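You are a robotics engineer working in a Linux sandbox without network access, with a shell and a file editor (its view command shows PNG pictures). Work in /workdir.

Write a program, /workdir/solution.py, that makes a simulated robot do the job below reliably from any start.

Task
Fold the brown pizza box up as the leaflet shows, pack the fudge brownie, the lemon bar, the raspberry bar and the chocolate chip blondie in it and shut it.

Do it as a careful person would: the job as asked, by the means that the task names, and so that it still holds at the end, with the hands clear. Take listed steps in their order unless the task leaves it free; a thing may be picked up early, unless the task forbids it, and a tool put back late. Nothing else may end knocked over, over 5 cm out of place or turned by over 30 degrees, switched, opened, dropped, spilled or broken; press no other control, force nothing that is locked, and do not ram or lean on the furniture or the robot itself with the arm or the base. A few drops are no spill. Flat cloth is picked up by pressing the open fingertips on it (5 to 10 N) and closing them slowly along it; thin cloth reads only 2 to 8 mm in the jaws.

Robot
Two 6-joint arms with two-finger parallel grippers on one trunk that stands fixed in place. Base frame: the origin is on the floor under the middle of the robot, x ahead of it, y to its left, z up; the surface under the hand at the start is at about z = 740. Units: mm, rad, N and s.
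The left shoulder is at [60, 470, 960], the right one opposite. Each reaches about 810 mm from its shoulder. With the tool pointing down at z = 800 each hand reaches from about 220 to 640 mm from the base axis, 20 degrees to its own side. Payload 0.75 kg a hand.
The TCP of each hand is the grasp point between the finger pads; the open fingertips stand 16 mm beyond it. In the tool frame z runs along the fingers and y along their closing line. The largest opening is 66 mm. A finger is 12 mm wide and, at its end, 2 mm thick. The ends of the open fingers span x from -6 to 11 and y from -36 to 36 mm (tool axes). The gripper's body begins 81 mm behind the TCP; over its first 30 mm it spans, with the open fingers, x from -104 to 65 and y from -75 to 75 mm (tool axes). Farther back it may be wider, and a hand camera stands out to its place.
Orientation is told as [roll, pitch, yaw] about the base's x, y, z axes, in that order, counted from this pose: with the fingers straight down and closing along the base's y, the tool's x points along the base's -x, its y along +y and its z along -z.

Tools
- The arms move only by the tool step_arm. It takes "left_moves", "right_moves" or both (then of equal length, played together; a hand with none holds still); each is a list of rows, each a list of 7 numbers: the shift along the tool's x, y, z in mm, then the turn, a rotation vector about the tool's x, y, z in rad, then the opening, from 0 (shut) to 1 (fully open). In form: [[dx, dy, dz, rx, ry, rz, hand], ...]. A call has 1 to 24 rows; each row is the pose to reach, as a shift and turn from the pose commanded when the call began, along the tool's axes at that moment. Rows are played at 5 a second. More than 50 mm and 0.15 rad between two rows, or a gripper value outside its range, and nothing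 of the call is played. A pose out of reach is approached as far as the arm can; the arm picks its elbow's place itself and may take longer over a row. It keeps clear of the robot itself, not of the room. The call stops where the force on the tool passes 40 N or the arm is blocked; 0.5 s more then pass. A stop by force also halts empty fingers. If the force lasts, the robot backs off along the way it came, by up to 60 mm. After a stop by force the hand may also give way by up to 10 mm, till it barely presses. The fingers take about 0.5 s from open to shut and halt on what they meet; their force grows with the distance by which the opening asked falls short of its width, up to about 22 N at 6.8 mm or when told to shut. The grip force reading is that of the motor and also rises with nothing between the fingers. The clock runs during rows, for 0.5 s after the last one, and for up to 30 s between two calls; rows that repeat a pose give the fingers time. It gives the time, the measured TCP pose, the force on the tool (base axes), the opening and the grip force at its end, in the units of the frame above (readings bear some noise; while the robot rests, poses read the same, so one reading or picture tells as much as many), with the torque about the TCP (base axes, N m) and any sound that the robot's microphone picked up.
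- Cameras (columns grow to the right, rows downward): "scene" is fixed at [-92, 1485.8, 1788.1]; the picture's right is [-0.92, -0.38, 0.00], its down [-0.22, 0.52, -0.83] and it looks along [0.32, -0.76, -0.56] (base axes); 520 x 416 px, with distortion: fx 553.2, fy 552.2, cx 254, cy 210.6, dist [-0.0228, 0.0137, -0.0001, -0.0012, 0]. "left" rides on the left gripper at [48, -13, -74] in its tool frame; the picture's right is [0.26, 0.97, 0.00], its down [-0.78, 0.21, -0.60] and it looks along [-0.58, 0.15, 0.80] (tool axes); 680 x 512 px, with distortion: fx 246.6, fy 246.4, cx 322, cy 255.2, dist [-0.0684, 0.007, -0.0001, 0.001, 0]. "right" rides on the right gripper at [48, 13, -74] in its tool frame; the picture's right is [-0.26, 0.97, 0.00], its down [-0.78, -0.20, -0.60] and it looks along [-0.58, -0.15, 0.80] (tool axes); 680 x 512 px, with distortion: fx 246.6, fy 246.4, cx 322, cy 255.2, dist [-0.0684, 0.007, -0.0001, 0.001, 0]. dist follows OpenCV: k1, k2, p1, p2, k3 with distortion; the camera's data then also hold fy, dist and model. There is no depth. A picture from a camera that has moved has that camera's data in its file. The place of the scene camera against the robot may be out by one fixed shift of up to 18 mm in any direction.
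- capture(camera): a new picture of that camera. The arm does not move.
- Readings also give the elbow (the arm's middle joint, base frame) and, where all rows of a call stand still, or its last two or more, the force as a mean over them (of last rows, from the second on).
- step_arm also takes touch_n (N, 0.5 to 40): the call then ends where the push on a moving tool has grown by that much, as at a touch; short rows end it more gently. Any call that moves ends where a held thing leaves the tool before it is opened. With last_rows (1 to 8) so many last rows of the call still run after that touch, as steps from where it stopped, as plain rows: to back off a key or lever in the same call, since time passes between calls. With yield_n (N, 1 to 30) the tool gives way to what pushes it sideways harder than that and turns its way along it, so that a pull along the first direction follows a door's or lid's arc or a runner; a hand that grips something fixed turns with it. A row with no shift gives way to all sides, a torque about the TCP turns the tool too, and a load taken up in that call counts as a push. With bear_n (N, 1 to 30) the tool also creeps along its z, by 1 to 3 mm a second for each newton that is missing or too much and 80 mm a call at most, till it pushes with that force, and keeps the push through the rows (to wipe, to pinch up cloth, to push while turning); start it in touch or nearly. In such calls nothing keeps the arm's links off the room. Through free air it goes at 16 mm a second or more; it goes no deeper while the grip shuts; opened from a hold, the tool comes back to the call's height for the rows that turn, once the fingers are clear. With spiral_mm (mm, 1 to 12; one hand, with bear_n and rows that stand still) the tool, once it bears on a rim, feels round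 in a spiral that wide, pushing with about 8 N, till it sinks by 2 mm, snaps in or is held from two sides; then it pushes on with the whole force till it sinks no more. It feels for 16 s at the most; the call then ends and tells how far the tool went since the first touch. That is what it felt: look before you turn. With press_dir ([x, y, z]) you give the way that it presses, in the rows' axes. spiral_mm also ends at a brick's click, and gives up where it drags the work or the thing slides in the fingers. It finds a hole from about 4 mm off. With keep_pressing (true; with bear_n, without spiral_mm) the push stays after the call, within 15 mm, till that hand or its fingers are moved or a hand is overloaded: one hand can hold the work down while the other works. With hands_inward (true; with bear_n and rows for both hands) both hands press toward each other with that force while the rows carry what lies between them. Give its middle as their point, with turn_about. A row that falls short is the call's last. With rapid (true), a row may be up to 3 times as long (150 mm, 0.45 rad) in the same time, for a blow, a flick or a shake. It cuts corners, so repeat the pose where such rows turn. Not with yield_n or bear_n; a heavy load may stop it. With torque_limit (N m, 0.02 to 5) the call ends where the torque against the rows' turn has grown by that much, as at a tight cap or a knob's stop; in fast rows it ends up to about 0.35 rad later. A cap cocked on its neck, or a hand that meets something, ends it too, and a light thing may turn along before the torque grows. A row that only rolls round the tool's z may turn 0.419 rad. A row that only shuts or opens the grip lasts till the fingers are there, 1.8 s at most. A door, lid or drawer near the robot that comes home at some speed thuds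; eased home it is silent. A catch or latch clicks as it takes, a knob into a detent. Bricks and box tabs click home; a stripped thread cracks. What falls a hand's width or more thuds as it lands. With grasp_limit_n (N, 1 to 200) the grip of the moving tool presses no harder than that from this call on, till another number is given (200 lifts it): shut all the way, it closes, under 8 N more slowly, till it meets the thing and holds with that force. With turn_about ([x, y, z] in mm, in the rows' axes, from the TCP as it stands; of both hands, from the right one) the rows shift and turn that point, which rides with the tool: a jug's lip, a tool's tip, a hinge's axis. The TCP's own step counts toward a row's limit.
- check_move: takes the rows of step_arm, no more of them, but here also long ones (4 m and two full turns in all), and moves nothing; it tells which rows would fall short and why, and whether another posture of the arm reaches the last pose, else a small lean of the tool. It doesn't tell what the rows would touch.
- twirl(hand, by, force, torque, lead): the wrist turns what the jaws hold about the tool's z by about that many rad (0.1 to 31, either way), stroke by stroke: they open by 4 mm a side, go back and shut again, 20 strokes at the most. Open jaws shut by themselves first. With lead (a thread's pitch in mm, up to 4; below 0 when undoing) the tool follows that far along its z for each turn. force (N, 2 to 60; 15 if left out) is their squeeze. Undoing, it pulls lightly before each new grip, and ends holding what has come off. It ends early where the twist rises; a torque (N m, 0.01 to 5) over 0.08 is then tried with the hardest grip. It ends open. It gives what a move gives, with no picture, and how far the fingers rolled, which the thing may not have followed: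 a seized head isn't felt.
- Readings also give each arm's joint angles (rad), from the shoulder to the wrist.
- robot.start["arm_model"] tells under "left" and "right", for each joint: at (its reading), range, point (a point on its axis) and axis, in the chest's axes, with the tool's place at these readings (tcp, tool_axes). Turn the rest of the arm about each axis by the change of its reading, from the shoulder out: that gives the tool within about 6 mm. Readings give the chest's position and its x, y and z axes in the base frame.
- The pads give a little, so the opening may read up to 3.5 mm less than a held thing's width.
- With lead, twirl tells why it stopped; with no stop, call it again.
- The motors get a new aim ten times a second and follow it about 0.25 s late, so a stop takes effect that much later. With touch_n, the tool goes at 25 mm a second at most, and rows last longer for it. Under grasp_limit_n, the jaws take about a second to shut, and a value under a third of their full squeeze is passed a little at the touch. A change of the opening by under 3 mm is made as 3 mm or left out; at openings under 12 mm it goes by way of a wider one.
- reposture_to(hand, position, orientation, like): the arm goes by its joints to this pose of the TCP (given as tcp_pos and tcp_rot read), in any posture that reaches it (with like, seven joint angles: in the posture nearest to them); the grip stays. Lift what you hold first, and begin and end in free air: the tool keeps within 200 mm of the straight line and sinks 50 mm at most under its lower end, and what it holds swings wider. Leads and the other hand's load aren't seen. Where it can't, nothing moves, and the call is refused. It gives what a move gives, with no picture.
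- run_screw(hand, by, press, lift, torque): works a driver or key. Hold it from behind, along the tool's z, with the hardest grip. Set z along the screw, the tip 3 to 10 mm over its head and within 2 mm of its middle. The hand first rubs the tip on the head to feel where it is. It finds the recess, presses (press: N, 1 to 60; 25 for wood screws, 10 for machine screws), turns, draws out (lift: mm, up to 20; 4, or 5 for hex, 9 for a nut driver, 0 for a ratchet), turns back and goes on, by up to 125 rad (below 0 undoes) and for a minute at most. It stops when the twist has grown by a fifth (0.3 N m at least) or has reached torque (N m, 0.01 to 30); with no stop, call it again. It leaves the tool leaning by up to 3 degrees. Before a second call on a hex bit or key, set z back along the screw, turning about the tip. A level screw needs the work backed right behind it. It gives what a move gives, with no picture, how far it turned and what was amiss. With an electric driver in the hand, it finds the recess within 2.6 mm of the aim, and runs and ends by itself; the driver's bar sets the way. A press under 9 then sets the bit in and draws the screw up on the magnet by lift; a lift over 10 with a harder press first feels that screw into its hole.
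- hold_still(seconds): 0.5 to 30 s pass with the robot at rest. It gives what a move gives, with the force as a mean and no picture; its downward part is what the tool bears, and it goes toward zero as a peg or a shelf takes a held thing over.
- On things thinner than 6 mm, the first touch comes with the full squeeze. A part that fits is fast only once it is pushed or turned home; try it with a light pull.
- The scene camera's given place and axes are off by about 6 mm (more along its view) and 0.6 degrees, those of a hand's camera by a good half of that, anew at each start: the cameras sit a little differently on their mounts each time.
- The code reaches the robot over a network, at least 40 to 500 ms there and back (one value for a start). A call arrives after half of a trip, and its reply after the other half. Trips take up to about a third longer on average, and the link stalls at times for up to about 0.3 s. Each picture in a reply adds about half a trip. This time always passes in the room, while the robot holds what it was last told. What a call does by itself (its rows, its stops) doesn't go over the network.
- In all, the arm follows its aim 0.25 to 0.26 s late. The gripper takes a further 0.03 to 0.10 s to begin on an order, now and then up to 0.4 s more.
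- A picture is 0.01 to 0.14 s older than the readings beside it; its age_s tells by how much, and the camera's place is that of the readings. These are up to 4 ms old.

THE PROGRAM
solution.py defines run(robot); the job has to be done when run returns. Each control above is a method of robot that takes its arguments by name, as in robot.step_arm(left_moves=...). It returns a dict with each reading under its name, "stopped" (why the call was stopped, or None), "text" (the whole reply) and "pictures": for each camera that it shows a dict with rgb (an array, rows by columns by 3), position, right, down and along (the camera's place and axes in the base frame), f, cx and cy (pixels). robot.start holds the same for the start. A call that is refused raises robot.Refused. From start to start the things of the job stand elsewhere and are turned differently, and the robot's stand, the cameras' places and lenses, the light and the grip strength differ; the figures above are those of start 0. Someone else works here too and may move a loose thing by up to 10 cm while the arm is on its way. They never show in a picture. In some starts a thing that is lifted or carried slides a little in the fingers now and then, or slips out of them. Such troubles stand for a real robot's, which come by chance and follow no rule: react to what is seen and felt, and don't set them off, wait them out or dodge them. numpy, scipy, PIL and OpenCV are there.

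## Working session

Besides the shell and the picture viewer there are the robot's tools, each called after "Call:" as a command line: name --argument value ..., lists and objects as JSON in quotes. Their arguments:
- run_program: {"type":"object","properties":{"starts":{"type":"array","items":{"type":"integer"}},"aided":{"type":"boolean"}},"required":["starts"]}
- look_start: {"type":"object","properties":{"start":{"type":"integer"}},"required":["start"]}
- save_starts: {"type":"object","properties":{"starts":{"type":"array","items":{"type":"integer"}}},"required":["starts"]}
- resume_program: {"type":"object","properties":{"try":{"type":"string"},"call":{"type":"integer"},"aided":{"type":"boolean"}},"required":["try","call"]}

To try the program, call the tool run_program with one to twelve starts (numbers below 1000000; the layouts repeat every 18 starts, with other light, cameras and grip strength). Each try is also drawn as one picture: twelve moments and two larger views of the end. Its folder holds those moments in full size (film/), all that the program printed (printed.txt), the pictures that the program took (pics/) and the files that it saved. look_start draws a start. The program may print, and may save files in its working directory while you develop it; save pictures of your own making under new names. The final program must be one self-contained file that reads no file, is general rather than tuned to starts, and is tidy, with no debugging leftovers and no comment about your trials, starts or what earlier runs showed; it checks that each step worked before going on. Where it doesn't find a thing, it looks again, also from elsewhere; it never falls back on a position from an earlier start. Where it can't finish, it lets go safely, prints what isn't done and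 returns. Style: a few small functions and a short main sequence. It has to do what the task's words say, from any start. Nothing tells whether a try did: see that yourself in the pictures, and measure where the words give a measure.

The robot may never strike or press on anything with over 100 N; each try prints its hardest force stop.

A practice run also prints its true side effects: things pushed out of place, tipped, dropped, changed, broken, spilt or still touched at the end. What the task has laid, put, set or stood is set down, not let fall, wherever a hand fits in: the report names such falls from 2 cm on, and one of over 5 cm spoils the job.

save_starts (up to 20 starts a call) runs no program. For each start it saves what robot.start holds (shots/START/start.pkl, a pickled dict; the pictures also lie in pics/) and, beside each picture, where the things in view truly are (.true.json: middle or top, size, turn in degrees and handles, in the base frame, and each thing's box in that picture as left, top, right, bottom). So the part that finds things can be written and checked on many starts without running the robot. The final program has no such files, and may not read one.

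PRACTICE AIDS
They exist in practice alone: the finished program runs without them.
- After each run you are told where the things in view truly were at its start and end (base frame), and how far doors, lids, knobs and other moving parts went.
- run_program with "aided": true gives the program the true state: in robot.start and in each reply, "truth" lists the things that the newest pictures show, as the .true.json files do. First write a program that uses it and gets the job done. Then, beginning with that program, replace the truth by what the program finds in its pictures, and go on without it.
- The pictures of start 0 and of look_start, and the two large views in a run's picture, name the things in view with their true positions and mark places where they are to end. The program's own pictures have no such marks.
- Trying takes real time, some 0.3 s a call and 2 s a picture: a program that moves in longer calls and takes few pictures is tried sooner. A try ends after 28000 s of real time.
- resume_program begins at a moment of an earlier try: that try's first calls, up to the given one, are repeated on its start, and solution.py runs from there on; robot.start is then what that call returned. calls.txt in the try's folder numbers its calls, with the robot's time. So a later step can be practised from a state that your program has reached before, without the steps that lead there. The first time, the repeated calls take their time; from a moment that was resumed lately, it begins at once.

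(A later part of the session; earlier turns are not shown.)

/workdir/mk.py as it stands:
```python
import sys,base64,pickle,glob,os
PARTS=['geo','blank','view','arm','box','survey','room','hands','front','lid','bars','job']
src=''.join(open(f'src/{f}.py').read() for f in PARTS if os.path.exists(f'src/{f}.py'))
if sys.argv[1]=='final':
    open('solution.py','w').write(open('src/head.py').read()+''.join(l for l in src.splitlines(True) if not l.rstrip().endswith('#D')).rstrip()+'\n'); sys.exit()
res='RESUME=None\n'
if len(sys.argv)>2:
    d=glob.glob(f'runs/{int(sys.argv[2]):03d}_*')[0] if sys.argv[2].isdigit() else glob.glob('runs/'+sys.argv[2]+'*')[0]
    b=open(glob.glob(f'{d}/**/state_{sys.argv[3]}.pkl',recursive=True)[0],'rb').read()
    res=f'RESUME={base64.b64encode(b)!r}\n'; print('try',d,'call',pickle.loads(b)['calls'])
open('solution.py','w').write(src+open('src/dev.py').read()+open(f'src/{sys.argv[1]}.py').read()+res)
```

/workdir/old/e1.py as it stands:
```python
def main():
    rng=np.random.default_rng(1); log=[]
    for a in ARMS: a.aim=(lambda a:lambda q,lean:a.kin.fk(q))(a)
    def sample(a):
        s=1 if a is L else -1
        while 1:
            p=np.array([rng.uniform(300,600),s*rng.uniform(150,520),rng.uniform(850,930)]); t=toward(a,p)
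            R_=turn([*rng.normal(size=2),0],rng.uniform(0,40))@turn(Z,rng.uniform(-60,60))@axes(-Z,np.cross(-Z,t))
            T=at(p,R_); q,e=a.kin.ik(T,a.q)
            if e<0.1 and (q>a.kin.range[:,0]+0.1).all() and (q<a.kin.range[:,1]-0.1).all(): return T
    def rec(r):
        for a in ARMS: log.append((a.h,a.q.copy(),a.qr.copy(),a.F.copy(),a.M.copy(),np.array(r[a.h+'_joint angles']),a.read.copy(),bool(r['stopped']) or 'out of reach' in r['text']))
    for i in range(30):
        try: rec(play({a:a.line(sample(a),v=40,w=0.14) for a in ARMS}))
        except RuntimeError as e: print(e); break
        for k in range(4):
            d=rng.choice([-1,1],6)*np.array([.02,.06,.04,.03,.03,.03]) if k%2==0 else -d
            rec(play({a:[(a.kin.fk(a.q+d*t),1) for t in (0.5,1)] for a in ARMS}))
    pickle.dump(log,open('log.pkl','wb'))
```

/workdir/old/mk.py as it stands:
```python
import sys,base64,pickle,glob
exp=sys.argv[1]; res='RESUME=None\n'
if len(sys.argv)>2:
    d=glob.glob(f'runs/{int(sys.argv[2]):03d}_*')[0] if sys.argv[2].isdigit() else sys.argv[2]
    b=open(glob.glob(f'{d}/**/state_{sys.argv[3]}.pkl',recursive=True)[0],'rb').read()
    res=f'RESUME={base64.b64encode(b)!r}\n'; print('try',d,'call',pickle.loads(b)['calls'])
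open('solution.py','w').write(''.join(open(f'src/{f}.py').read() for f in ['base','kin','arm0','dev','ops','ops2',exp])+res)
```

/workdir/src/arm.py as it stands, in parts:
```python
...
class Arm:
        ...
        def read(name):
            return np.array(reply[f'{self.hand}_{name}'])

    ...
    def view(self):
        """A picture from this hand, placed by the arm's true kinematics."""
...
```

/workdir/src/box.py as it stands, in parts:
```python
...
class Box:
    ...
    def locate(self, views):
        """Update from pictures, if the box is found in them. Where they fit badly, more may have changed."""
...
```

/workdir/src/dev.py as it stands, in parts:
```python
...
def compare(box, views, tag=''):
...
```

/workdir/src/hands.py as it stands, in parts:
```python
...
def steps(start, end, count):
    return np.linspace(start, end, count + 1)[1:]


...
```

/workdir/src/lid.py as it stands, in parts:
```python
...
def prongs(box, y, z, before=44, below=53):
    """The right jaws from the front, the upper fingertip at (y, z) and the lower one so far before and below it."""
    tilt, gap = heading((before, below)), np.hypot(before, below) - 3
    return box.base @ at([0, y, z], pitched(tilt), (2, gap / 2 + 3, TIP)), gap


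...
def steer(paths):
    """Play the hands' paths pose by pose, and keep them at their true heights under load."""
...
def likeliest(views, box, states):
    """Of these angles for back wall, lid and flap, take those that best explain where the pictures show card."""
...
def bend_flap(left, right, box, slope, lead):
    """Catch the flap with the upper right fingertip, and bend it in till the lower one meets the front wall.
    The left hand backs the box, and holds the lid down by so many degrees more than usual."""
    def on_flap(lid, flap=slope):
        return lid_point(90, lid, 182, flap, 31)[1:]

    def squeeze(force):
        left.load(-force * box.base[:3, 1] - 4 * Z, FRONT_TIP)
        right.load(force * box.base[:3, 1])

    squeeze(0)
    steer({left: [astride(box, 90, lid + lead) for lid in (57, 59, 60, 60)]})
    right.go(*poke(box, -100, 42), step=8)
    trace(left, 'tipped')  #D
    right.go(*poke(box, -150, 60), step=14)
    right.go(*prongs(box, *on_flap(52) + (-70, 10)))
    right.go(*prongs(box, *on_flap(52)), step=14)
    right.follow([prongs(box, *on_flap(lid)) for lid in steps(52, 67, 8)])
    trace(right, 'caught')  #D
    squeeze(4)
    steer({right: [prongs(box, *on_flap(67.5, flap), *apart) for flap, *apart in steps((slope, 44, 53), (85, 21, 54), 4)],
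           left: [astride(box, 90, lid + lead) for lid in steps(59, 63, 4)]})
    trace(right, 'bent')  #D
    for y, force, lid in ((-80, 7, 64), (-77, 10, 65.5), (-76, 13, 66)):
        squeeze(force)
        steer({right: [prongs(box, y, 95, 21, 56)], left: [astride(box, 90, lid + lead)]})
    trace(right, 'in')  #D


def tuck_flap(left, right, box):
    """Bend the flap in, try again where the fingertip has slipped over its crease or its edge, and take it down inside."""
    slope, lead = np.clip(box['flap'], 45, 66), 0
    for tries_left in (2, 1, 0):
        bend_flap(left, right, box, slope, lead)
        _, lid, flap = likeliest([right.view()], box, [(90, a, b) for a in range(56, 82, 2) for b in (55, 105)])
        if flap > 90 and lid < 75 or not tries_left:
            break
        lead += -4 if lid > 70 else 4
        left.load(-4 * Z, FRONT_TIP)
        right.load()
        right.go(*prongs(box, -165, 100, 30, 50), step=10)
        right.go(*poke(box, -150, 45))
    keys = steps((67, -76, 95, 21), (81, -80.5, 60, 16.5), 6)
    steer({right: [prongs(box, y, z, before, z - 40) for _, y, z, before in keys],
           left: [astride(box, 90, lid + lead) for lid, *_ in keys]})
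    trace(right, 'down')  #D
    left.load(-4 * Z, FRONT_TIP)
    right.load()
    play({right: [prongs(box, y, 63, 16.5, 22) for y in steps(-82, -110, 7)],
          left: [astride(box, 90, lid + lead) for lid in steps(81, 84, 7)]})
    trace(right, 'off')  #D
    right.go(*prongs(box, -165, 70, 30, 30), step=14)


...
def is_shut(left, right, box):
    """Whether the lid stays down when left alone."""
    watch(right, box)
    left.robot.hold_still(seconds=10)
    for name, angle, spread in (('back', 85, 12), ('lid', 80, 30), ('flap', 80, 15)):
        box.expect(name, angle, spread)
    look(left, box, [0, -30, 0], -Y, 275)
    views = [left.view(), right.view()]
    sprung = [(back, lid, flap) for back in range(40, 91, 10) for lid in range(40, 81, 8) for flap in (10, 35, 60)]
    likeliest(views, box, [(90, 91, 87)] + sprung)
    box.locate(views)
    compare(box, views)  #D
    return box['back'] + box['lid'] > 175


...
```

```bash
cd /workdir; python - <<'E'
p='src/lid.py'; s=open(p).read()
s=s.replace("""        _, lid, flap = likeliest([right.view()], box, [(90, a, b) for a in range(56, 82, 2) for b in (55, 105)])
        if flap > 90 and lid < 75 or not tries_left:
            break
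        lead += -4 if lid > 70 else 4
""","""        lid = likeliest([right.view()], box, [(90, lid, flap) for lid in range(54, 82) for flap in (55, 105)])[1]
        if 63 < lid < 75 or not tries_left:
            break
        lead += np.clip(67 - lid, -5, 6)
""")
s=s.replace("on_flap(52)","on_flap(48)").replace("steps(52, 67, 8)","steps(48, 67, 10)")
s=s.replace("""    views = [left.view(), right.view()]
    sprung = [(back, lid, flap) for back in range(40, 91, 10) for lid in range(40, 81, 8) for flap in (10, 35, 60)]
    likeliest(views, box, [(90, 91, 87)] + sprung)
    box.locate(views)
    compare(box, views)  #D
    return box['back'] + box['lid'] > 175
""","""    shut, ajar = (90, 91, 87), (88, 80, 90)
    sprung = [(back, lid, flap) for back in range(40, 91, 10) for lid in range(40, 81, 8) for flap in (10, 35, 60)]
    return likeliest([left.view(), right.view()], box, [shut, ajar] + sprung) == shut
""")
open(p,'w').write(s)
E
python mk.py e2 107_start24 pack_bars; python dry.py 2>&1 | tail -3; cat src/e1.py; cat src/bars.py
```

```text
try runs/107_start24 call 1240
PATIENCE = 2
def main():
    for name, step in JOB:
        if not attempt(step, L, R, box): return
# ---------------------------------------------------------------- the bars
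# The colour of each one's top against the table's: log(red / green), log(green / blue), log(green).
BARS = {'fudge brownie': (0.33, 0.15, -1.15), 'lemon bar': (0.08, 0.84, 0),
        'raspberry bar': (0.98, -0.11, -1.3), 'chocolate chip blondie': (0.23, 0.51, -0.25)}
# The same for card and for the table, each in light and in shade.
GROUNDS = [(0.18, 0.29, -0.35), (0.22, 0.31, -1.2), (0, 0, 0), (0, 0, -1.2)]
SLOTS = [(36, -38), (-36, -38), (36, 39), (-36, 39)]
BAR_TOP, BAR_GRIP = TABLE + 22.5, TABLE + 7


def cells(low, high, size, z):
    return np.mgrid[low[0]:high[0]:size, low[1]:high[1]:size, z:z + 1].T[0].swapaxes(0, 1)


def tints(views, grid, blur):
    logs = np.log(cv2.medianBlur((from_above(views, grid, 16).clip(0, 1.27) * 200).astype(np.uint8), blur) / 200 + 0.04)
    return np.dstack([-np.diff(logs), logs[..., 1]])


def fit_rectangle(like, grid, yaws):
    """Where a bar's top fits a map of likeness best: (share that fits, middle, heading of its long side)."""
    like, size = like.astype(np.float32), grid[1, 0, 0] - grid[0, 0, 0]
    around, fits = cells((-48, -48), (48.1, 48.1), size, 0), []
    for yaw in yaws:
        outside = (abs(around @ turn(Z, yaw))[..., :2] - (32, 21)).max(2)
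        top = np.clip(0.5 - outside / size, 0, 1)
        ring = (1 - top) * (outside < 6)
        score = cv2.filter2D(like, -1, top / top.sum() - 0.7 * ring / ring.sum(), borderType=cv2.BORDER_CONSTANT)
        fits.append((score.max(), grid.reshape(-1, 3)[score.argmax()], yaw))
    return max(fits, key=lambda fit: fit[0])


def find_bar(views, name, low, high):
    """A bar's middle and the heading of its long side, between two corners; None if it is not seen there."""
    grid = cells(low, high, 2, BAR_TOP)
    apart = norm((tints(views, grid, 5)[:, :, None] - np.array([*BARS.values(), *GROUNDS])) * (1, 1, 0.2), axis=3)
    like = (apart.argmin(2) == list(BARS).index(name)) & (apart.min(2) < 0.33)
    share, middle, yaw = fit_rectangle(like, grid, range(0, 180, 10))
    rough = share  #D
    if share < 0.55:
        print('rough', name, round(share, 2), middle)  #D
        return None
    grid = cells(middle - 60, middle + 61, 1, BAR_TOP)
    tint = tints(views, grid, 7)
    colour = np.median(tint[48:73, 48:73], (0, 1))
    like = np.exp(-(((tint - colour) / (0.06 + 0.12 * colour[0], 0.06 + 0.1 * abs(colour[1]), 0.25)) ** 2).sum(2) ** 2 / 4)
    share, middle, yaw = fit_rectangle(like, grid, yaw + np.arange(-12, 13, 1.5))
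    bar_seen(name, middle, yaw, rough, share)  #D
    return (middle, yaw) if share > 0.42 else None


def overlook(left, right, box, relay, round_):
    """Pictures from above of the box and of the table beside it, from other places in each round."""
    shift, views = 40 * np.array([sin(140 * round_), cos(140 * round_), 0]), []
    for arm, place in ((right, (500, -140, 1000)), (right, (440, -330, 1000)), (left, relay + (-30, 20, 220)), (left, box.point(-20, 20, 270))):
        arm.travel(arm.drawn_in(at(place + shift, leaning(32, arm.away(place + shift), 160))))
        arm.go(arm.T, 66, grasp_limit_n=200)
        views.append(arm.view())
    if not box.locate(views[2:]):
        look(left, box, [0, 0, 0], -Y, 240)
    else: compare(box, views)  #D
    return views


def gripping(middle, toward, tilt, height=0):
    return at([*middle[:2], BAR_GRIP + 11 * sin(tilt) + height], leaning(tilt, toward))


def best_grip(arm, middle, yaw, tilts):
    """The easiest way to take a bar across its short side: (strain, heading, tilt)."""
    toward = yaw if cos(yaw - arm.away(middle)) > 0 else yaw + 180
    strains = [arm.strain(np.r_[middle[:2], TABLE + 20][None], leaning(tilt, toward)[None, :, 2])[0] + tilt / 200 for tilt in tilts]
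    return min(strains), toward, tilts[np.argmin(strains)]


def pick(arm, name, middle, toward, tilt):
    """Take a bar, looking again from close by, and closing little by little so as not to dent it. Tells whether it is held."""
    arm.travel(gripping(middle, toward, tilt, 40) @ pose(-85 * Z))
    for _ in range(3):
        arm.go(gripping(middle, toward, tilt) @ pose(-95 * Z), 66, step=30)
        found = find_bar([arm.view()], name, middle - 90, middle + 90)
        if not found or norm((found[0] - middle)[:2]) > 30:
            return False
        shift, middle, toward = norm((found[0] - middle)[:2]), found[0], toward + (found[1] - toward + 90) % 180 - 90
        if shift < 8:
            break
    arm.go(gripping(middle, toward, tilt) @ pose(-30 * Z), 64)
    arm.go(gripping(middle, toward, tilt), step=6)
    arm.go(arm.T, 47, grasp_limit_n=200)
    for gap in np.arange(40.4, 36, -0.8):
        arm.go(arm.T, gap + 3.2, rest=1)
        arm.go(arm.T, gap, rest=3)
        arm.go(arm.T, rest=1)
        trace(arm, f'grip{arm.gap:.1f}/{arm.squeeze:.1f}')  #D
        if arm.squeeze > 1.1:
            return True
    release(arm)
    return False


def release(arm):
    arm.go(arm.T, min(max(arm.gap + 12, 52), 66), rest=2)
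    arm.go(arm.T @ pose(-100 * Z), step=14)


def carry(arm, goal, height):
    """Carry the held bar at this height over a goal and set it down there, unless it slips out on the way."""
    if not arm.joints_for([pose(height * Z) @ between(arm.T, goal, t) for t in np.linspace(0, 1, 9)] + [goal]):
        release(arm)
        raise Trouble(f'the {arm.hand} hand cannot carry the bar that far')
    for T, step in ((pose(height * Z) @ arm.T, 10), (pose(height * Z) @ goal, 18), (pose(6 * Z) @ goal, 10), (goal, 3)):
        stopped = arm.go(T, step=step)['stopped']
        if step == 3 or stopped: trace(arm, 'carry')  #D
        if stopped:
            break
    release(arm)


def best_relay(left, right, spots, free, tilt):
    """Of spots with so much room round them, the best for passing a bar from the right hand to the left: (middle, heading)."""
    bother = ((56 - free).clip(0) / 5) ** 2 + left.strain(spots + 20 * Z, -Z[None]) + spots[:, 1] / 200
    bother += ((325 - spots[:, 0]).clip(0) / 15) ** 2
    totals = {toward: bother + right.strain(spots + 20 * Z, leaning(tilt, toward)[None, :, 2]) for toward in (20, 40, 60, 80)}
    toward = min(totals, key=lambda toward: totals[toward].min())
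    print('   spot', spots[totals[toward].argmin()], toward, round(totals[toward].min(), 1))  #D
    return spots[totals[toward].argmin()], toward


def bare_spots(views, box):
    """Spots on the table before the box, and how much bare room each one has now."""
    grid = cells((box.room.edge, -200), (600, 260), 2, TABLE + 2)
    tint = tints(views, grid, 3)
    bare = (abs(tint[..., :2]).max(2) < 0.15) & (tint[..., 2] > -1.2)
    bare &= tint[..., 2] > cv2.morphologyEx(tint[..., 2], cv2.MORPH_CLOSE, square(7)) - 0.2
    free = 2 * cv2.distanceTransform(np.pad(bare, 1).astype(np.uint8), cv2.DIST_L2, 5)[1:-1:4, 1:-1:4].ravel()
    spots = grid[::4, ::4].reshape(-1, 3)
    return spots, np.minimum(free, (abs(xf(inv(box.base), spots))[:, :2] - 112).max(1))


def is_packed(box, middle, yaw):
    """Whether a bar lies on the floor clear of where the wings and the flap come down."""
    corners = middle + np.array([(32, 21, 0), (32, -21, 0), (-32, 21, 0), (-32, -21, 0)]) @ turn(Z, yaw).T
    return abs(xf(inv(box.base), corners)[:, :2] - 2 * Y[:2]).max() < 80


def pass_over(views, left, right, box, name, place):
    """Bring a bar within the left hand's reach. Gives its new place, or None if it was not held."""
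    strain, toward, tilt = best_grip(right, *place, (20, 26, 32, 38))
    print('   R grip', name, round(strain, 1), toward, tilt)  #D
    place_there, resting = best_relay(left, right, *bare_spots(views, box), tilt), right.T
    held = pick(right, name, place[0], toward, tilt)
    if held:
        carry(right, gripping(*place_there, tilt, 0), 32)
    right.rise(60)
    right.travel(resting)
    return place_there if held else None


def put_in(left, box, name, place, slot):
    _, toward, tilt = best_grip(left, *place, (0, 8, 15))
    if pick(left, name, place[0], toward, tilt):
        carry(left, gripping(box.point(*slot, 0), box.yaw - 90, tilt, -1.5), 62)
    left.rise(60)


def pack_bars(left, right, box):
    """Bring the bars into the box one by one, going each time by what is seen."""
    def strain(place):
        return best_grip(left, *place, (0, 8, 15))[0]

    spots = box.room.CELLS[::2, ::2].reshape(-1, 3)
    relay, _ = best_relay(left, right, spots, np.minimum(box.room.clearance(spots), spots[:, 0] - box.room.edge) - 6, 26)
    box.room.keep_free(relay, 66)
    make_room(left, box, [(left, (*slot, 10), -Z) for slot in SLOTS])
    box.spread[:] = 0.2
    for round_ in range(20):
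        views = overlook(left, right, box, relay, round_)
        places = {name: find_bar(views, name, (box.room.edge - 30, -420), (780, 420)) for name in BARS}
        seen = {name: place for name, place in places.items() if place}
        loose = [name for name in seen if not is_packed(box, *seen[name])]
        if len(seen) == len(BARS) and not loose:
            return
        if loose and (len(seen) == len(BARS) or round_ % 3 == 2):
            name = min(loose, key=lambda name: strain(seen[name]))
            others = [place[0] for other, place in seen.items() if other != name]
            slot = max(SLOTS, key=lambda slot: min([norm(box.point(*slot, 22) - other) for other in others] + [68]))
            place = seen[name] if strain(seen[name]) < 3 else pass_over(views, left, right, box, name, seen[name])
            if place:
                put_in(left, box, name, place, slot)
        if round_ > 9: raise Trouble('rounds')  #D
    raise Trouble('not all the bars are in the box')
```

Call:
resume_program --try "107_start24" --call 1240 --aided true

```text
start 24: the program ran to its end; ended at 2138 s after 76 calls; force stops 0; side effects: none; picture: runs/120_start24/film.png
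truly, at the start (base frame, mm): brown pizza box middle [442.0, 93.0, 741.0], turned -19.0 degrees; fudge brownie middle [680.0, -244.0, 754.0], turned 89.0 degrees; brown pizza box inside top [442.0, 94.0, 743.0], turned -19.0 degrees; lemon bar middle [686.0, -169.0, 754.0], turned 87.0 degrees; raspberry bar middle [570.0, -236.0, 754.0], turned 85.0 degrees; chocolate chip blondie middle [576.0, -161.0, 754.0], turned 83.0 degrees; brown pizza box left front ear middle [290.0, 15.0, 741.0], turned to -0.0 degrees (shut 90.0, open 0.0); brown pizza box left side middle [330.0, 131.0, 741.0], turned to 0.0 degrees (shut 90.0, open 0.0); brown pizza box inner wall middle [383.0, -80.0, 741.0], turned to -0.0 degrees (shut 90.0, open 0.0); brown pizza box wall top middle [392.0, -52.0, 741.0], turned to -0.0 degrees (shut 90.0, open 0.0); brown pizza box front wall middle [402.0, -24.0, 741.0], turned to -0.0 degrees (shut 90.0, open 0.0); brown pizza box left back ear middle [369.0, 247.0, 741.0], turned to 0.0 degrees (shut 90.0, open 0.0); brown pizza box right front ear middle [514.0, -61.0, 741.0], turned to -0.0 degrees (shut 90.0, open 0.0); brown pizza box back wall middle [481.0, 209.0, 741.0], turned to -0.0 degrees (shut 90.0, open 0.0); air vent middle [410.0, -395.0, 751.0], turned -90.0 degrees; brown pizza box right side middle [553.0, 55.0, 741.0], turned to 0.0 degrees (shut 90.0, open 0.0)
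truly, at the end (base frame, mm): brown pizza box inside top [471.0, 150.0, 743.0], turned -2.0 degrees; brown pizza box lid middle [472.0, 155.0, 791.0], turned to 94.3 degrees (shut 90.0, open 0.0); brown pizza box wall top middle [469.0, 54.0, 795.0], turned to 81.8 degrees (shut 90.0, open 0.0); brown pizza box inner wall middle [469.0, 58.0, 769.0], turned to 97.4 degrees (shut 90.0, open 0.0); brown pizza box lid flap middle [469.0, 63.0, 766.0], turned to 85.5 degrees (shut 90.0, open 0.0); brown pizza box left lid wing middle [384.0, 155.0, 770.0], turned to 88.1 degrees (shut 90.0, open 0.0); brown pizza box front wall middle [468.0, 51.0, 768.0], turned to 89.5 degrees (shut 90.0, open 0.0); brown pizza box left side middle [380.0, 151.0, 768.0], turned to 89.6 degrees (shut 90.0, open 0.0); brown pizza box right lid wing middle [559.0, 150.0, 770.0], turned to 89.7 degrees (shut 90.0, open 0.0); brown pizza box right side middle [563.0, 145.0, 768.0], turned to 89.6 degrees (shut 90.0, open 0.0); brown pizza box back wall middle [474.0, 246.0, 768.0], turned to 87.7 degrees (shut 90.0, open 0.0); bottle collar middle [500.0, -395.0, 752.0], turned -90.0 degrees; small baking sheet middle [628.0, -203.0, 746.0], turned 86.0 degrees; box leaflet middle [767.0, 177.0, 873.0], turned -104.0 degrees; travel cap middle [585.0, -410.0, 761.0], turned -90.0 degrees; training bottle middle [485.0, -490.0, 789.0], turned -90.0 degrees
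truly, parts that move: brown pizza box left front ear turns from 90 (shut) to 0 (open) degrees: -0 at the start, -0 to -0 on the way, -0 at the end; brown pizza box left side turns from 90 (shut) to 0 (open) degrees: 0 at the start, 0 to 89.6 on the way, 89.6 at the end; brown pizza box inner wall turns from 90 (shut) to 0 (open) degrees: -0 at the start, -0 to 97.4 on the way, 97.4 at the end; brown pizza box wall top turns from 90 (shut) to 0 (open) degrees: -0 at the start, -0 to 83.2 on the way, 81.8 at the end; brown pizza box front wall turns from 90 (shut) to 0 (open) degrees: -0 at the start, -0 to 90.5 on the way, 89.5 at the end; brown pizza box left back ear turns from 90 (shut) to 0 (open) degrees: 0 at the start, 0 to 90.1 on the way, 89.5 at the end; brown pizza box right front ear turns from 90 (shut) to 0 (open) degrees: -0 at the start, -0 to -0 on the way, -0 at the end; brown pizza box back wall turns from 90 (shut) to 0 (open) degrees: -0 at the start, -0 to 90.5 on the way, 87.7 at the end
```

```bash
cd /workdir; cat runs/120*/log.txt | cut -c1-600
```

```text
1245 2008s  [474 168] -1 sh0.88 err [1.4 1.3] -0.6 to90(83) in90(96)
     tipped[g57 F2 lw87,li51,lbe90,ba90,rbe90] caught[g66 F2 li69,fl55] bent<-1,3,0,0>[g54 F2 li72,fl81,ba87] in[g58 F2 li62,fl54,ba90]
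    [(214, (90, 60, 105)), (214, (90, 60, 55)), (210, (90, 59, 105)), (210, (90, 59, 55)), (209, (90, 61, 105)), (209, (90, 61, 55)), (206, (90, 58, 105))]
     tipped<-2,-5,0,0>[g57 F0 li67,ba88] caught[g66 F2 li70] bent<0,4,0,0>[g54 F2 li75,fl78,ba86] in<1,3,0,0>[g57 F1 li67,fl109,ba90]
    [(261, (90, 65, 105)), (259, (90, 66, 105)), (259, (90, 64, 105)), (258, (90, 65, 55)), (258, (90, 64, 55)), (257, (90, 63, 105)), (256, (90, 63, 55))]
     down<3,0,-1,0>[g23 F1 li81] off<-6,-27,0,0>[g23 F-6 li88,fl102,ba87] press<1,5,0,0>[g0 F7 li94,fl85] eased[g0 F-3 ]
1314 2136s  [471 152] -1 sh0.77 err [1.  1.8] 0.0 to90(82) in90(97) ba89 li87(94) fl67(86) lbe82(90) lw84(88) rbe85(90)
    [(627, (90, 91, 87)), (613, (88, 80, 90)), (595, (90, 80, 60)), (568, (90, 72, 60)), (568, (80, 80, 60)), (559, (90, 80, 35)), (534, (90, 80, 10))]
True {'left front ear': 89.6, 'left': 89.6, 'front': 89.5, 'top': 81.8, 'inner': 97.4, 'left wing': 88.1, 'lid': 94.3, 'flap': 85.5, 'left back ear': 89.5, 'back': 87.7, 'right wing': 89.7, 'right back ear': 89.5, 'right': 89.6, 'right front ear': 89.6}
```

```bash
cd /workdir; python - <<'E'
p='src/lid.py'; s=open(p).read()
s=s.replace("[prongs(box, y, 63, 16.5, 22) for y in steps(-82, -110, 7)]","[prongs(box, y, z, 16.5, 22) for y, z in steps((-82, 62), (-110, 71), 7)]").replace("prongs(box, -165, 70, 30, 30)","prongs(box, -165, 80, 30, 30)")
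open(p,'w').write(s)
E
python mk.py e2 107_start24 pack_bars; python dry.py 2>&1 | tail -3
python mk.py final; python -m pyflakes solution.py 2>&1 | head; python -c "import solution"; wc solution.py
python mk.py e1; python -c "import ast;ast.parse(open('solution.py').read())"
```

```text
try runs/107_start24 call 1240
python3.13: No module named pyflakes
 1646 10093 76532 solution.py
```

Call:
run_program --starts '[19,21,25,26,28,29,30,31,32,34]' --aided true

```text
start 19: the program ran to its end; ended at 3090 s after 1986 calls; force stops 0; side effects: bake berry bar broken; picture: runs/121_start19/film.png
truly, at the start (base frame, mm): brown pizza box middle [425.0, 275.0, 741.0], turned -5.0 degrees; fudge brownie middle [373.0, -20.0, 754.0], turned -100.0 degrees; brown pizza box inside top [425.0, 277.0, 743.0], turned -5.0 degrees; lemon bar middle [356.0, -93.0, 754.0], turned -102.0 degrees; raspberry bar middle [480.0, -46.0, 754.0], turned -104.0 degrees; chocolate chip blondie middle [463.0, -119.0, 754.0], turned -106.0 degrees; brown pizza box left side middle [307.0, 287.0, 741.0], turned to 0.0 degrees (shut 90.0, open 0.0); brown pizza box left front ear middle [296.0, 165.0, 741.0], turned to -0.0 degrees (shut 90.0, open 0.0); brown pizza box front wall middle [413.0, 153.0, 741.0], turned to -0.0 degrees (shut 90.0, open 0.0); brown pizza box wall top middle [410.0, 123.0, 741.0], turned to -0.0 degrees (shut 90.0, open 0.0); brown pizza box inner wall middle [408.0, 94.0, 741.0], turned to -0.0 degrees (shut 90.0, open 0.0); brown pizza box left back ear middle [319.0, 409.0, 741.0], turned to 0.0 degrees (shut 90.0, open 0.0); brown pizza box back wall middle [437.0, 398.0, 741.0], turned to -0.0 degrees (shut 90.0, open 0.0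); brown pizza box right side middle [543.0, 264.0, 741.0], turned to 0.0 degrees (shut 90.0, open 0.0); brown pizza box right front ear middle [531.0, 142.0, 741.0], turned to -0.0 degrees (shut 90.0, open 0.0); small baking sheet middle [418.0, -69.0, 746.0], turned -103.0 degrees
truly, at the end (base frame, mm): brown pizza box middle [476.0, 273.0, 741.0], turned -1.0 degrees; fudge brownie middle [513.0, 238.0, 753.0], turned 179.0 degrees; brown pizza box inside top [476.0, 275.0, 743.0], turned -1.0 degrees; lemon bar middle [440.0, 239.0, 753.0], turned 1.0 degrees; raspberry bar middle [482.0, -50.0, 754.0], turned -110.0 degrees; chocolate chip blondie middle [448.0, -143.0, 754.0], turned -113.0 degrees; brown pizza box left lid wing middle [390.0, 454.0, 861.0], turned to 88.7 degrees (shut 90.0, open 0.0); brown pizza box lid flap middle [478.0, 513.0, 939.0], turned to 62.8 degrees (shut 90.0, open 0.0); brown pizza box lid middle [478.0, 468.0, 846.0], turned to 16.4 degrees (shut 90.0, open 0.0); small baking sheet middle [407.0, -92.0, 746.0], turned -110.0 degrees; brown pizza box right lid wing middle [566.0, 452.0, 861.0], turned to 87.9 degrees (shut 90.0, open 0.0); brown pizza box left back ear middle [415.0, 369.0, 768.0], turned to 86.2 degrees (shut 90.0, open 0.0); brown pizza box left side middle [385.0, 274.0, 768.0], turned to 90.1 degrees (shut 90.0, open 0.0); brown pizza box wall top middle [475.0, 179.0, 795.0], turned to 78.4 degrees (shut 90.0, open 0.0); brown pizza box back wall middle [477.0, 391.0, 757.0], turned to 36.4 degrees (shut 90.0, open 0.0); brown pizza box right back ear middle [540.0, 368.0, 768.0], turned to 85.4 degrees (shut 90.0, open 0.0)
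truly, parts that move: brown pizza box left side turns from 90 (shut) to 0 (open) degrees: 0 at the start, 0 to 145.9 on the way, 90.1 at the end; brown pizza box left front ear turns from 90 (shut) to 0 (open) degrees: -0 at the start, -27.1 to 145.3 on the way, 89.6 at the end; brown pizza box front wall turns from 90 (shut) to 0 (open) degrees: -0 at the start, -0.1 to 90.5 on the way, 89.6 at the end; brown pizza box wall top turns from 90 (shut) to 0 (open) degrees: -0 at the start, -0 to 80.4 on the way, 78.4 at the end; brown pizza box inner wall turns from 90 (shut) to 0 (open) degrees: -0 at the start, -0 to 141 on the way, 100.6 at the end; brown pizza box left back ear turns from 90 (shut) to 0 (open) degrees: 0 at the start, -27.1 to 142.4 on the way, 86.2 at the end; brown pizza box back wall turns from 90 (shut) to 0 (open) degrees: -0 at the start, -2.7 to 65.6 on the way, 36.4 at the end; brown pizza box right side turns from 90 (shut) to 0 (open) degrees: 0 at the start, 0 to 143 on the way, 89.5 at the end

start 21: the program ran to its end; ended at 2594 s after 1335 calls; force stops 1, the hardest at 53 N; side effects: none; picture: runs/121_start21/film.png
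truly, at the start (base frame, mm): brown pizza box middle [510.0, 313.0, 741.0], turned -3.0 degrees; fudge brownie middle [438.0, -100.0, 754.0], turned -56.0 degrees; brown pizza box inside top [510.0, 314.0, 743.0], turned -3.0 degrees; lemon bar middle [477.0, -164.0, 754.0], turned -58.0 degrees; raspberry bar middle [532.0, -43.0, 754.0], turned -60.0 degrees; chocolate chip blondie middle [571.0, -107.0, 754.0], turned -62.0 degrees; brown pizza box left front ear middle [385.0, 197.0, 741.0], turned to -0.0 degrees (shut 90.0, open 0.0); small baking sheet middle [505.0, -103.0, 746.0], turned -59.0 degrees; brown pizza box left side middle [392.0, 320.0, 741.0], turned to 0.0 degrees (shut 90.0, open 0.0); air vent middle [460.0, -295.0, 751.0], turned -90.0 degrees; brown pizza box wall top middle [501.0, 160.0, 741.0], turned to -0.0 degrees (shut 90.0, open 0.0); brown pizza box inner wall middle [499.0, 130.0, 741.0], turned to -0.0 degrees (shut 90.0, open 0.0); brown pizza box front wall middle [503.0, 190.0, 741.0], turned to -0.0 degrees (shut 90.0, open 0.0); handle ring middle [375.0, -350.0, 757.0], turned -90.0 degrees; bottle collar middle [550.0, -295.0, 752.0], turned -90.0 degrees; bottle nipple middle [450.0, -380.0, 758.0], turned -90.0 degrees
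truly, at the end (base frame, mm): brown pizza box inside top [466.0, 172.0, 743.0], turned -2.0 degrees; brown pizza box wall top middle [462.0, 77.0, 795.0], turned to 88.4 degrees (shut 90.0, open 0.0); brown pizza box lid middle [466.0, 178.0, 792.0], turned to 94.0 degrees (shut 90.0, open 0.0); air vent middle [460.0, -295.0, 751.0], turned -90.0 degrees; brown pizza box inner wall middle [462.0, 81.0, 769.0], turned to 90.9 degrees (shut 90.0, open 0.0); brown pizza box lid flap middle [463.0, 85.0, 767.0], turned to 85.9 degrees (shut 90.0, open 0.0); brown pizza box front wall middle [462.0, 74.0, 768.0], turned to 89.5 degrees (shut 90.0, open 0.0); small baking sheet middle [505.0, -103.0, 746.0], turned -59.0 degrees; brown pizza box left lid wing middle [379.0, 178.0, 771.0], turned to 88.2 degrees (shut 90.0, open 0.0); brown pizza box left side middle [375.0, 174.0, 768.0], turned to 90.8 degrees (shut 90.0, open 0.0); brown pizza box right side middle [558.0, 167.0, 768.0], turned to 89.6 degrees (shut 90.0, open 0.0); handle ring middle [375.0, -350.0, 757.0], turned -90.0 degrees; brown pizza box back wall middle [470.0, 268.0, 768.0], turned to 87.8 degrees (shut 90.0, open 0.0); bottle collar middle [550.0, -295.0, 752.0], turned -90.0 degrees; training bottle middle [535.0, -390.0, 789.0], turned -90.0 degrees; travel cap middle [635.0, -310.0, 761.0], turned -90.0 degrees
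truly, parts that move: brown pizza box left front ear turns from 90 (shut) to 0 (open) degrees: -0 at the start, -42.6 to 140.1 on the way, 89.6 at the end; brown pizza box left side turns from 90 (shut) to 0 (open) degrees: 0 at the start, 0 to 150.2 on the way, 90.8 at the end; brown pizza box wall top turns from 90 (shut) to 0 (open) degrees: -0 at the start, -0 to 90.3 on the way, 88.4 at the end; brown pizza box inner wall turns from 90 (shut) to 0 (open) degrees: -0 at the start, -0 to 137.1 on the way, 90.9 at the end; brown pizza box front wall turns from 90 (shut) to 0 (open) degrees: -0 at the start, -0.1 to 92 on the way, 89.5 at the end; brown pizza box left lid wing turns from 90 (shut) to 0 (open) degrees: 0 at the start, 0 to 148 on the way, 88.2 at the end; brown pizza box lid turns from 90 (shut) to 0 (open) degrees: 0 at the start, -1.5 to 94 on the way, 94 at the end; brown pizza box left back ear turns from 90 (shut) to 0 (open) degrees: 0 at the start, -42.6 to 141 on the way, 89.5 at the end

start 25: the program ran to its end; ended at 2116 s after 1316 calls; force stops 1, the hardest at 46 N; side effects: none; picture: runs/121_start25/film.png
truly, at the start (base frame, mm): brown pizza box middle [458.0, 196.0, 741.0], turned -18.0 degrees; fudge brownie middle [457.0, -206.0, 754.0], turned -48.0 degrees; brown pizza box inside top [459.0, 198.0, 743.0], turned -18.0 degrees; lemon bar middle [504.0, -264.0, 754.0], turned -50.0 degrees; raspberry bar middle [543.0, -137.0, 754.0], turned -52.0 degrees; chocolate chip blondie middle [590.0, -195.0, 754.0], turned -54.0 degrees; brown pizza box left front ear middle [308.0, 117.0, 741.0], turned to -0.0 degrees (shut 90.0, open 0.0); brown pizza box left side middle [346.0, 234.0, 741.0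], turned to 0.0 degrees (shut 90.0, open 0.0); brown pizza box front wall middle [419.0, 79.0, 741.0], turned to -0.0 degrees (shut 90.0, open 0.0); brown pizza box wall top middle [410.0, 51.0, 741.0], turned to -0.0 degrees (shut 90.0, open 0.0); brown pizza box inner wall middle [401.0, 23.0, 741.0], turned to -0.0 degrees (shut 90.0, open 0.0); small baking sheet middle [524.0, -201.0, 746.0], turned -51.0 degrees; brown pizza box left back ear middle [385.0, 350.0, 741.0], turned to 0.0 degrees (shut 90.0, open 0.0); brown pizza box right front ear middle [532.0, 43.0, 741.0], turned to -0.0 degrees (shut 90.0, open 0.0); brown pizza box back wall middle [497.0, 314.0, 741.0], turned to -0.0 degrees (shut 90.0, open 0.0); brown pizza box right side middle [570.0, 159.0, 741.0], turned to 0.0 degrees (shut 90.0, open 0.0)
truly, at the end (base frame, mm): brown pizza box inside top [449.0, 170.0, 743.0], turned -1.0 degrees; brown pizza box wall top middle [447.0, 75.0, 795.0], turned to 79.1 degrees (shut 90.0, open 0.0); brown pizza box lid middle [449.0, 174.0, 791.0], turned to 92.8 degrees (shut 90.0, open 0.0); brown pizza box inner wall middle [447.0, 79.0, 770.0], turned to 100.0 degrees (shut 90.0, open 0.0); brown pizza box front wall middle [447.0, 72.0, 768.0], turned to 89.6 degrees (shut 90.0, open 0.0); brown pizza box lid flap middle [447.0, 83.0, 766.0], turned to 87.3 degrees (shut 90.0, open 0.0); small baking sheet middle [524.0, -201.0, 746.0], turned -51.0 degrees; brown pizza box left lid wing middle [362.0, 173.0, 770.0], turned to 89.8 degrees (shut 90.0, open 0.0); brown pizza box left side middle [358.0, 170.0, 768.0], turned to 91.4 degrees (shut 90.0, open 0.0); brown pizza box right side middle [541.0, 166.0, 768.0], turned to 89.5 degrees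 (shut 90.0, open 0.0); brown pizza box back wall middle [451.0, 265.0, 768.0], turned to 89.2 degrees (shut 90.0, open 0.0); bottle collar middle [550.0, -395.0, 752.0], turned -90.0 degrees; handle ring middle [375.0, -450.0, 757.0], turned -90.0 degrees; travel cap middle [635.0, -410.0, 761.0], turned -90.0 degrees; box leaflet middle [839.0, 165.0, 873.0], turned -94.0 degrees
truly, parts that move: brown pizza box left front ear turns from 90 (shut) to 0 (open) degrees: -0 at the start, -38 to 145.3 on the way, 89.6 at the end; brown pizza box left side turns from 90 (shut) to 0 (open) degrees: 0 at the start, 0 to 149.1 on the way, 91.4 at the end; brown pizza box front wall turns from 90 (shut) to 0 (open) degrees: -0 at the start, -0.1 to 90.5 on the way, 89.6 at the end; brown pizza box wall top turns from 90 (shut) to 0 (open) degrees: -0 at the start, -0 to 81.2 on the way, 79.1 at the end; brown pizza box inner wall turns from 90 (shut) to 0 (open) degrees: -0 at the start, -0 to 137.2 on the way, 100 at the end; brown pizza box left back ear turns from 90 (shut) to 0 (open) degrees: 0 at the start, -37.9 to 141.8 on the way, 89.6 at the end; brown pizza box right front ear turns from 90 (shut) to 0 (open) degrees: -0 at the start, -51.1 to 134.3 on the way, 89.6 at the end; brown pizza box back wall turns from 90 (shut) to 0 (open) degrees: -0 at the start, -3.2 to 90.5 on the way, 89.2 at the end

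start 26: the program ran to its end; ended at 2034 s after 1204 calls; force stops 0; side effects: none; picture: runs/121_start26/film.png
truly, at the start (base frame, mm): brown pizza box middle [341.0, 155.0, 741.0], turned 11.0 degrees; fudge brownie middle [543.0, -275.0, 754.0], turned 113.0 degrees; brown pizza box inside top [340.0, 157.0, 743.0], turned 11.0 degrees; lemon bar middle [517.0, -205.0, 754.0], turned 111.0 degrees; raspberry bar middle [440.0, -314.0, 754.0], turned 109.0 degrees; chocolate chip blondie middle [414.0, -243.0, 754.0], turned 107.0 degrees; brown pizza box front wall middle [365.0, 34.0, 741.0], turned to -0.0 degrees (shut 90.0, open 0.0); brown pizza box wall top middle [371.0, 5.0, 741.0], turned to -0.0 degrees (shut 90.0, open 0.0); brown pizza box inner wall middle [377.0, -24.0, 741.0], turned to -0.0 degrees (shut 90.0, open 0.0); brown pizza box left front ear middle [249.0, 12.0, 741.0], turned to -0.0 degrees (shut 90.0, open 0.0); brown pizza box right front ear middle [481.0, 58.0, 741.0], turned to -0.0 degrees (shut 90.0, open 0.0); brown pizza box left side middle [225.0, 132.0, 741.0], turned to -0.0 degrees (shut 90.0, open 0.0); brown pizza box right side middle [457.0, 178.0, 741.0], turned to 0.0 degrees (shut 90.0, open 0.0); small baking sheet middle [479.0, -259.0, 746.0], turned 110.0 degrees; brown pizza box back wall middle [317.0, 276.0, 741.0], turned to -0.0 degrees (shut 90.0, open 0.0); brown pizza box left back ear middle [201.0, 252.0, 741.0], turned to 0.0 degrees (shut 90.0, open 0.0)
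truly, at the end (base frame, mm): brown pizza box middle [437.0, 212.0, 741.0], turned 7.0 degrees; fudge brownie middle [543.0, -275.0, 754.0], turned 113.0 degrees; brown pizza box inside top [436.0, 214.0, 743.0], turned 7.0 degrees; lemon bar middle [407.0, 167.0, 753.0], turned 7.0 degrees; raspberry bar middle [440.0, -314.0, 754.0], turned 109.0 degrees; chocolate chip blondie middle [479.0, 177.0, 753.0], turned 7.0 degrees; brown pizza box wall top middle [448.0, 120.0, 795.0], turned to 83.1 degrees (shut 90.0, open 0.0); brown pizza box left lid wing middle [325.0, 382.0, 860.0], turned to 84.3 degrees (shut 90.0, open 0.0); brown pizza box lid flap middle [405.0, 455.0, 936.0], turned to 61.9 degrees (shut 90.0, open 0.0); brown pizza box right lid wing middle [500.0, 404.0, 860.0], turned to 89.0 degrees (shut 90.0, open 0.0); brown pizza box inner wall middle [448.0, 123.0, 769.0], turned to 96.1 degrees (shut 90.0, open 0.0); brown pizza box left side middle [346.0, 201.0, 768.0], turned to 91.4 degrees (shut 90.0, open 0.0); brown pizza box lid middle [411.0, 407.0, 844.0], turned to 16.0 degrees (shut 90.0, open 0.0); brown pizza box front wall middle [449.0, 116.0, 768.0], turned to 89.5 degrees (shut 90.0, open 0.0); brown pizza box right side middle [528.0, 224.0, 768.0], turned to 88.8 degrees (shut 90.0, open 0.0); brown pizza box left back ear middle [364.0, 298.0, 767.0], turned to 87.9 degrees (shut 90.0, open 0.0)
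truly, parts that move: brown pizza box front wall turns from 90 (shut) to 0 (open) degrees: -0 at the start, -0.3 to 91.9 on the way, 89.5 at the end; brown pizza box wall top turns from 90 (shut) to 0 (open) degrees: -0 at the start, -0 to 85.1 on the way, 83.1 at the end; brown pizza box inner wall turns from 90 (shut) to 0 (open) degrees: -0 at the start, -0 to 134.7 on the way, 96.1 at the end; brown pizza box left front ear turns from 90 (shut) to 0 (open) degrees: -0 at the start, -11.1 to 146 on the way, 89.6 at the end; brown pizza box right front ear turns from 90 (shut) to 0 (open) degrees: -0 at the start, -32.4 to 134 on the way, 89.6 at the end; brown pizza box left side turns from 90 (shut) to 0 (open) degrees: -0 at the start, -0 to 140 on the way, 91.4 at the end; brown pizza box right side turns from 90 (shut) to 0 (open) degrees: 0 at the start, 0 to 147.8 on the way, 88.8 at the end; brown pizza box back wall turns from 90 (shut) to 0 (open) degrees: -0 at the start, -2.5 to 68 on the way, 35.6 at the end

start 28: the program ran to its end; ended at 2469 s after 1485 calls; force stops 8, the hardest at 55 N; side effects: none; picture: runs/121_start28/film.png
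truly, at the start (base frame, mm): brown pizza box middle [411.0, 228.0, 741.0], turned -10.0 degrees; fudge brownie middle [350.0, -124.0, 754.0], turned -99.0 degrees; brown pizza box inside top [411.0, 230.0, 743.0], turned -10.0 degrees; lemon bar middle [335.0, -197.0, 754.0], turned -101.0 degrees; raspberry bar middle [458.0, -146.0, 754.0], turned -103.0 degrees; chocolate chip blondie middle [442.0, -219.0, 754.0], turned -105.0 degrees; small baking sheet middle [396.0, -171.0, 746.0], turned -102.0 degrees; air vent middle [360.0, -345.0, 751.0], turned -90.0 degrees; brown pizza box front wall middle [389.0, 107.0, 741.0], turned to -0.0 degrees (shut 90.0, open 0.0); brown pizza box wall top middle [384.0, 77.0, 741.0], turned to -0.0 degrees (shut 90.0, open 0.0); brown pizza box inner wall middle [379.0, 48.0, 741.0], turned to -0.0 degrees (shut 90.0, open 0.0); brown pizza box left front ear middle [273.0, 128.0, 741.0], turned to -0.0 degrees (shut 90.0, open 0.0); bottle collar middle [450.0, -345.0, 752.0], turned -90.0 degrees; brown pizza box left side middle [295.0, 249.0, 741.0], turned to 0.0 degrees (shut 90.0, open 0.0); handle ring middle [275.0, -400.0, 757.0], turned -90.0 degrees; training bottle middle [435.0, -440.0, 789.0], turned -90.0 degrees
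truly, at the end (base frame, mm): brown pizza box middle [461.0, 55.0, 741.0], turned 3.0 degrees; fudge brownie middle [498.0, 21.0, 753.0], turned -178.0 degrees; brown pizza box inside top [460.0, 56.0, 743.0], turned 3.0 degrees; lemon bar middle [425.0, 16.0, 753.0], turned -179.0 degrees; raspberry bar middle [500.0, 96.0, 753.0], turned -180.0 degrees; chocolate chip blondie middle [423.0, 95.0, 753.0], turned -178.0 degrees; small baking sheet middle [396.0, -171.0, 746.0], turned -102.0 degrees; brown pizza box wall top middle [466.0, -39.0, 795.0], turned to 81.5 degrees (shut 90.0, open 0.0); brown pizza box lid flap middle [449.0, 258.0, 961.0], turned to 59.0 degrees (shut 90.0, open 0.0); brown pizza box front wall middle [466.0, -42.0, 768.0], turned to 89.5 degrees (shut 90.0, open 0.0); brown pizza box inner wall middle [466.0, -35.0, 769.0], turned to 97.6 degrees (shut 90.0, open 0.0); air vent middle [360.0, -345.0, 751.0], turned -90.0 degrees; bottle collar middle [450.0, -345.0, 752.0], turned -90.0 degrees; brown pizza box left side middle [369.0, 49.0, 768.0], turned to 89.5 degrees (shut 90.0, open 0.0); travel cap middle [535.0, -360.0, 761.0], turned -90.0 degrees; brown pizza box left lid wing middle [358.0, 209.0, 872.0], turned to 71.4 degrees (shut 90.0, open 0.0)
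truly, parts that move: brown pizza box front wall turns from 90 (shut) to 0 (open) degrees: -0 at the start, -0.1 to 91.2 on the way, 89.5 at the end; brown pizza box wall top turns from 90 (shut) to 0 (open) degrees: -0 at the start, -0.2 to 82.6 on the way, 81.5 at the end; brown pizza box inner wall turns from 90 (shut) to 0 (open) degrees: -0 at the start, -0 to 145.5 on the way, 97.6 at the end; brown pizza box left front ear turns from 90 (shut) to 0 (open) degrees: -0 at the start, -42.4 to 145.7 on the way, 89.6 at the end; brown pizza box left side turns from 90 (shut) to 0 (open) degrees: 0 at the start, 0 to 150.2 on the way, 89.5 at the end; brown pizza box right front ear turns from 90 (shut) to 0 (open) degrees: -0 at the start, -44.2 to 134.8 on the way, 89.6 at the end; brown pizza box lid turns from 90 (shut) to 0 (open) degrees: 0 at the start, -1.5 to 41.7 on the way, 20.3 at the end; brown pizza box left lid wing turns from 90 (shut) to 0 (open) degrees: 0 at the start, 0 to 150.3 on the way, 71.4 at the end

start 29: the program ran to its end; ended at 164 s after 140 calls; force stops 1, the hardest at 40 N; side effects: bake box is still touched; picture: runs/121_start29/film.png
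truly, at the start (base frame, mm): brown pizza box middle [395.0, 150.0, 741.0], turned -17.0 degrees; fudge brownie middle [446.0, -160.0, 754.0], turned -78.0 degrees; brown pizza box inside top [395.0, 152.0, 743.0], turned -17.0 degrees; lemon bar middle [458.0, -234.0, 754.0], turned -80.0 degrees; raspberry bar middle [555.0, -143.0, 754.0], turned -82.0 degrees; chocolate chip blondie middle [567.0, -217.0, 754.0], turned -84.0 degrees; brown pizza box front wall middle [359.0, 32.0, 741.0], turned to -0.0 degrees (shut 90.0, open 0.0); brown pizza box left side middle [281.0, 184.0, 741.0], turned to 0.0 degrees (shut 90.0, open 0.0); brown pizza box right side middle [508.0, 116.0, 741.0], turned to 0.0 degrees (shut 90.0, open 0.0); brown pizza box back wall middle [430.0, 268.0, 741.0], turned to -0.0 degrees (shut 90.0, open 0.0); brown pizza box wall top middle [350.0, 3.0, 741.0], turned to -0.0 degrees (shut 90.0, open 0.0); brown pizza box left front ear middle [246.0, 67.0, 741.0], turned to -0.0 degrees (shut 90.0, open 0.0); brown pizza box right front ear middle [472.0, -1.0, 741.0], turned to -0.0 degrees (shut 90.0, open 0.0); small baking sheet middle [507.0, -188.0, 746.0], turned -81.0 degrees; brown pizza box left back ear middle [317.0, 301.0, 741.0], turned to 0.0 degrees (shut 90.0, open 0.0); brown pizza box inner wall middle [342.0, -25.0, 741.0], turned to -0.0 degrees (shut 90.0, open 0.0)
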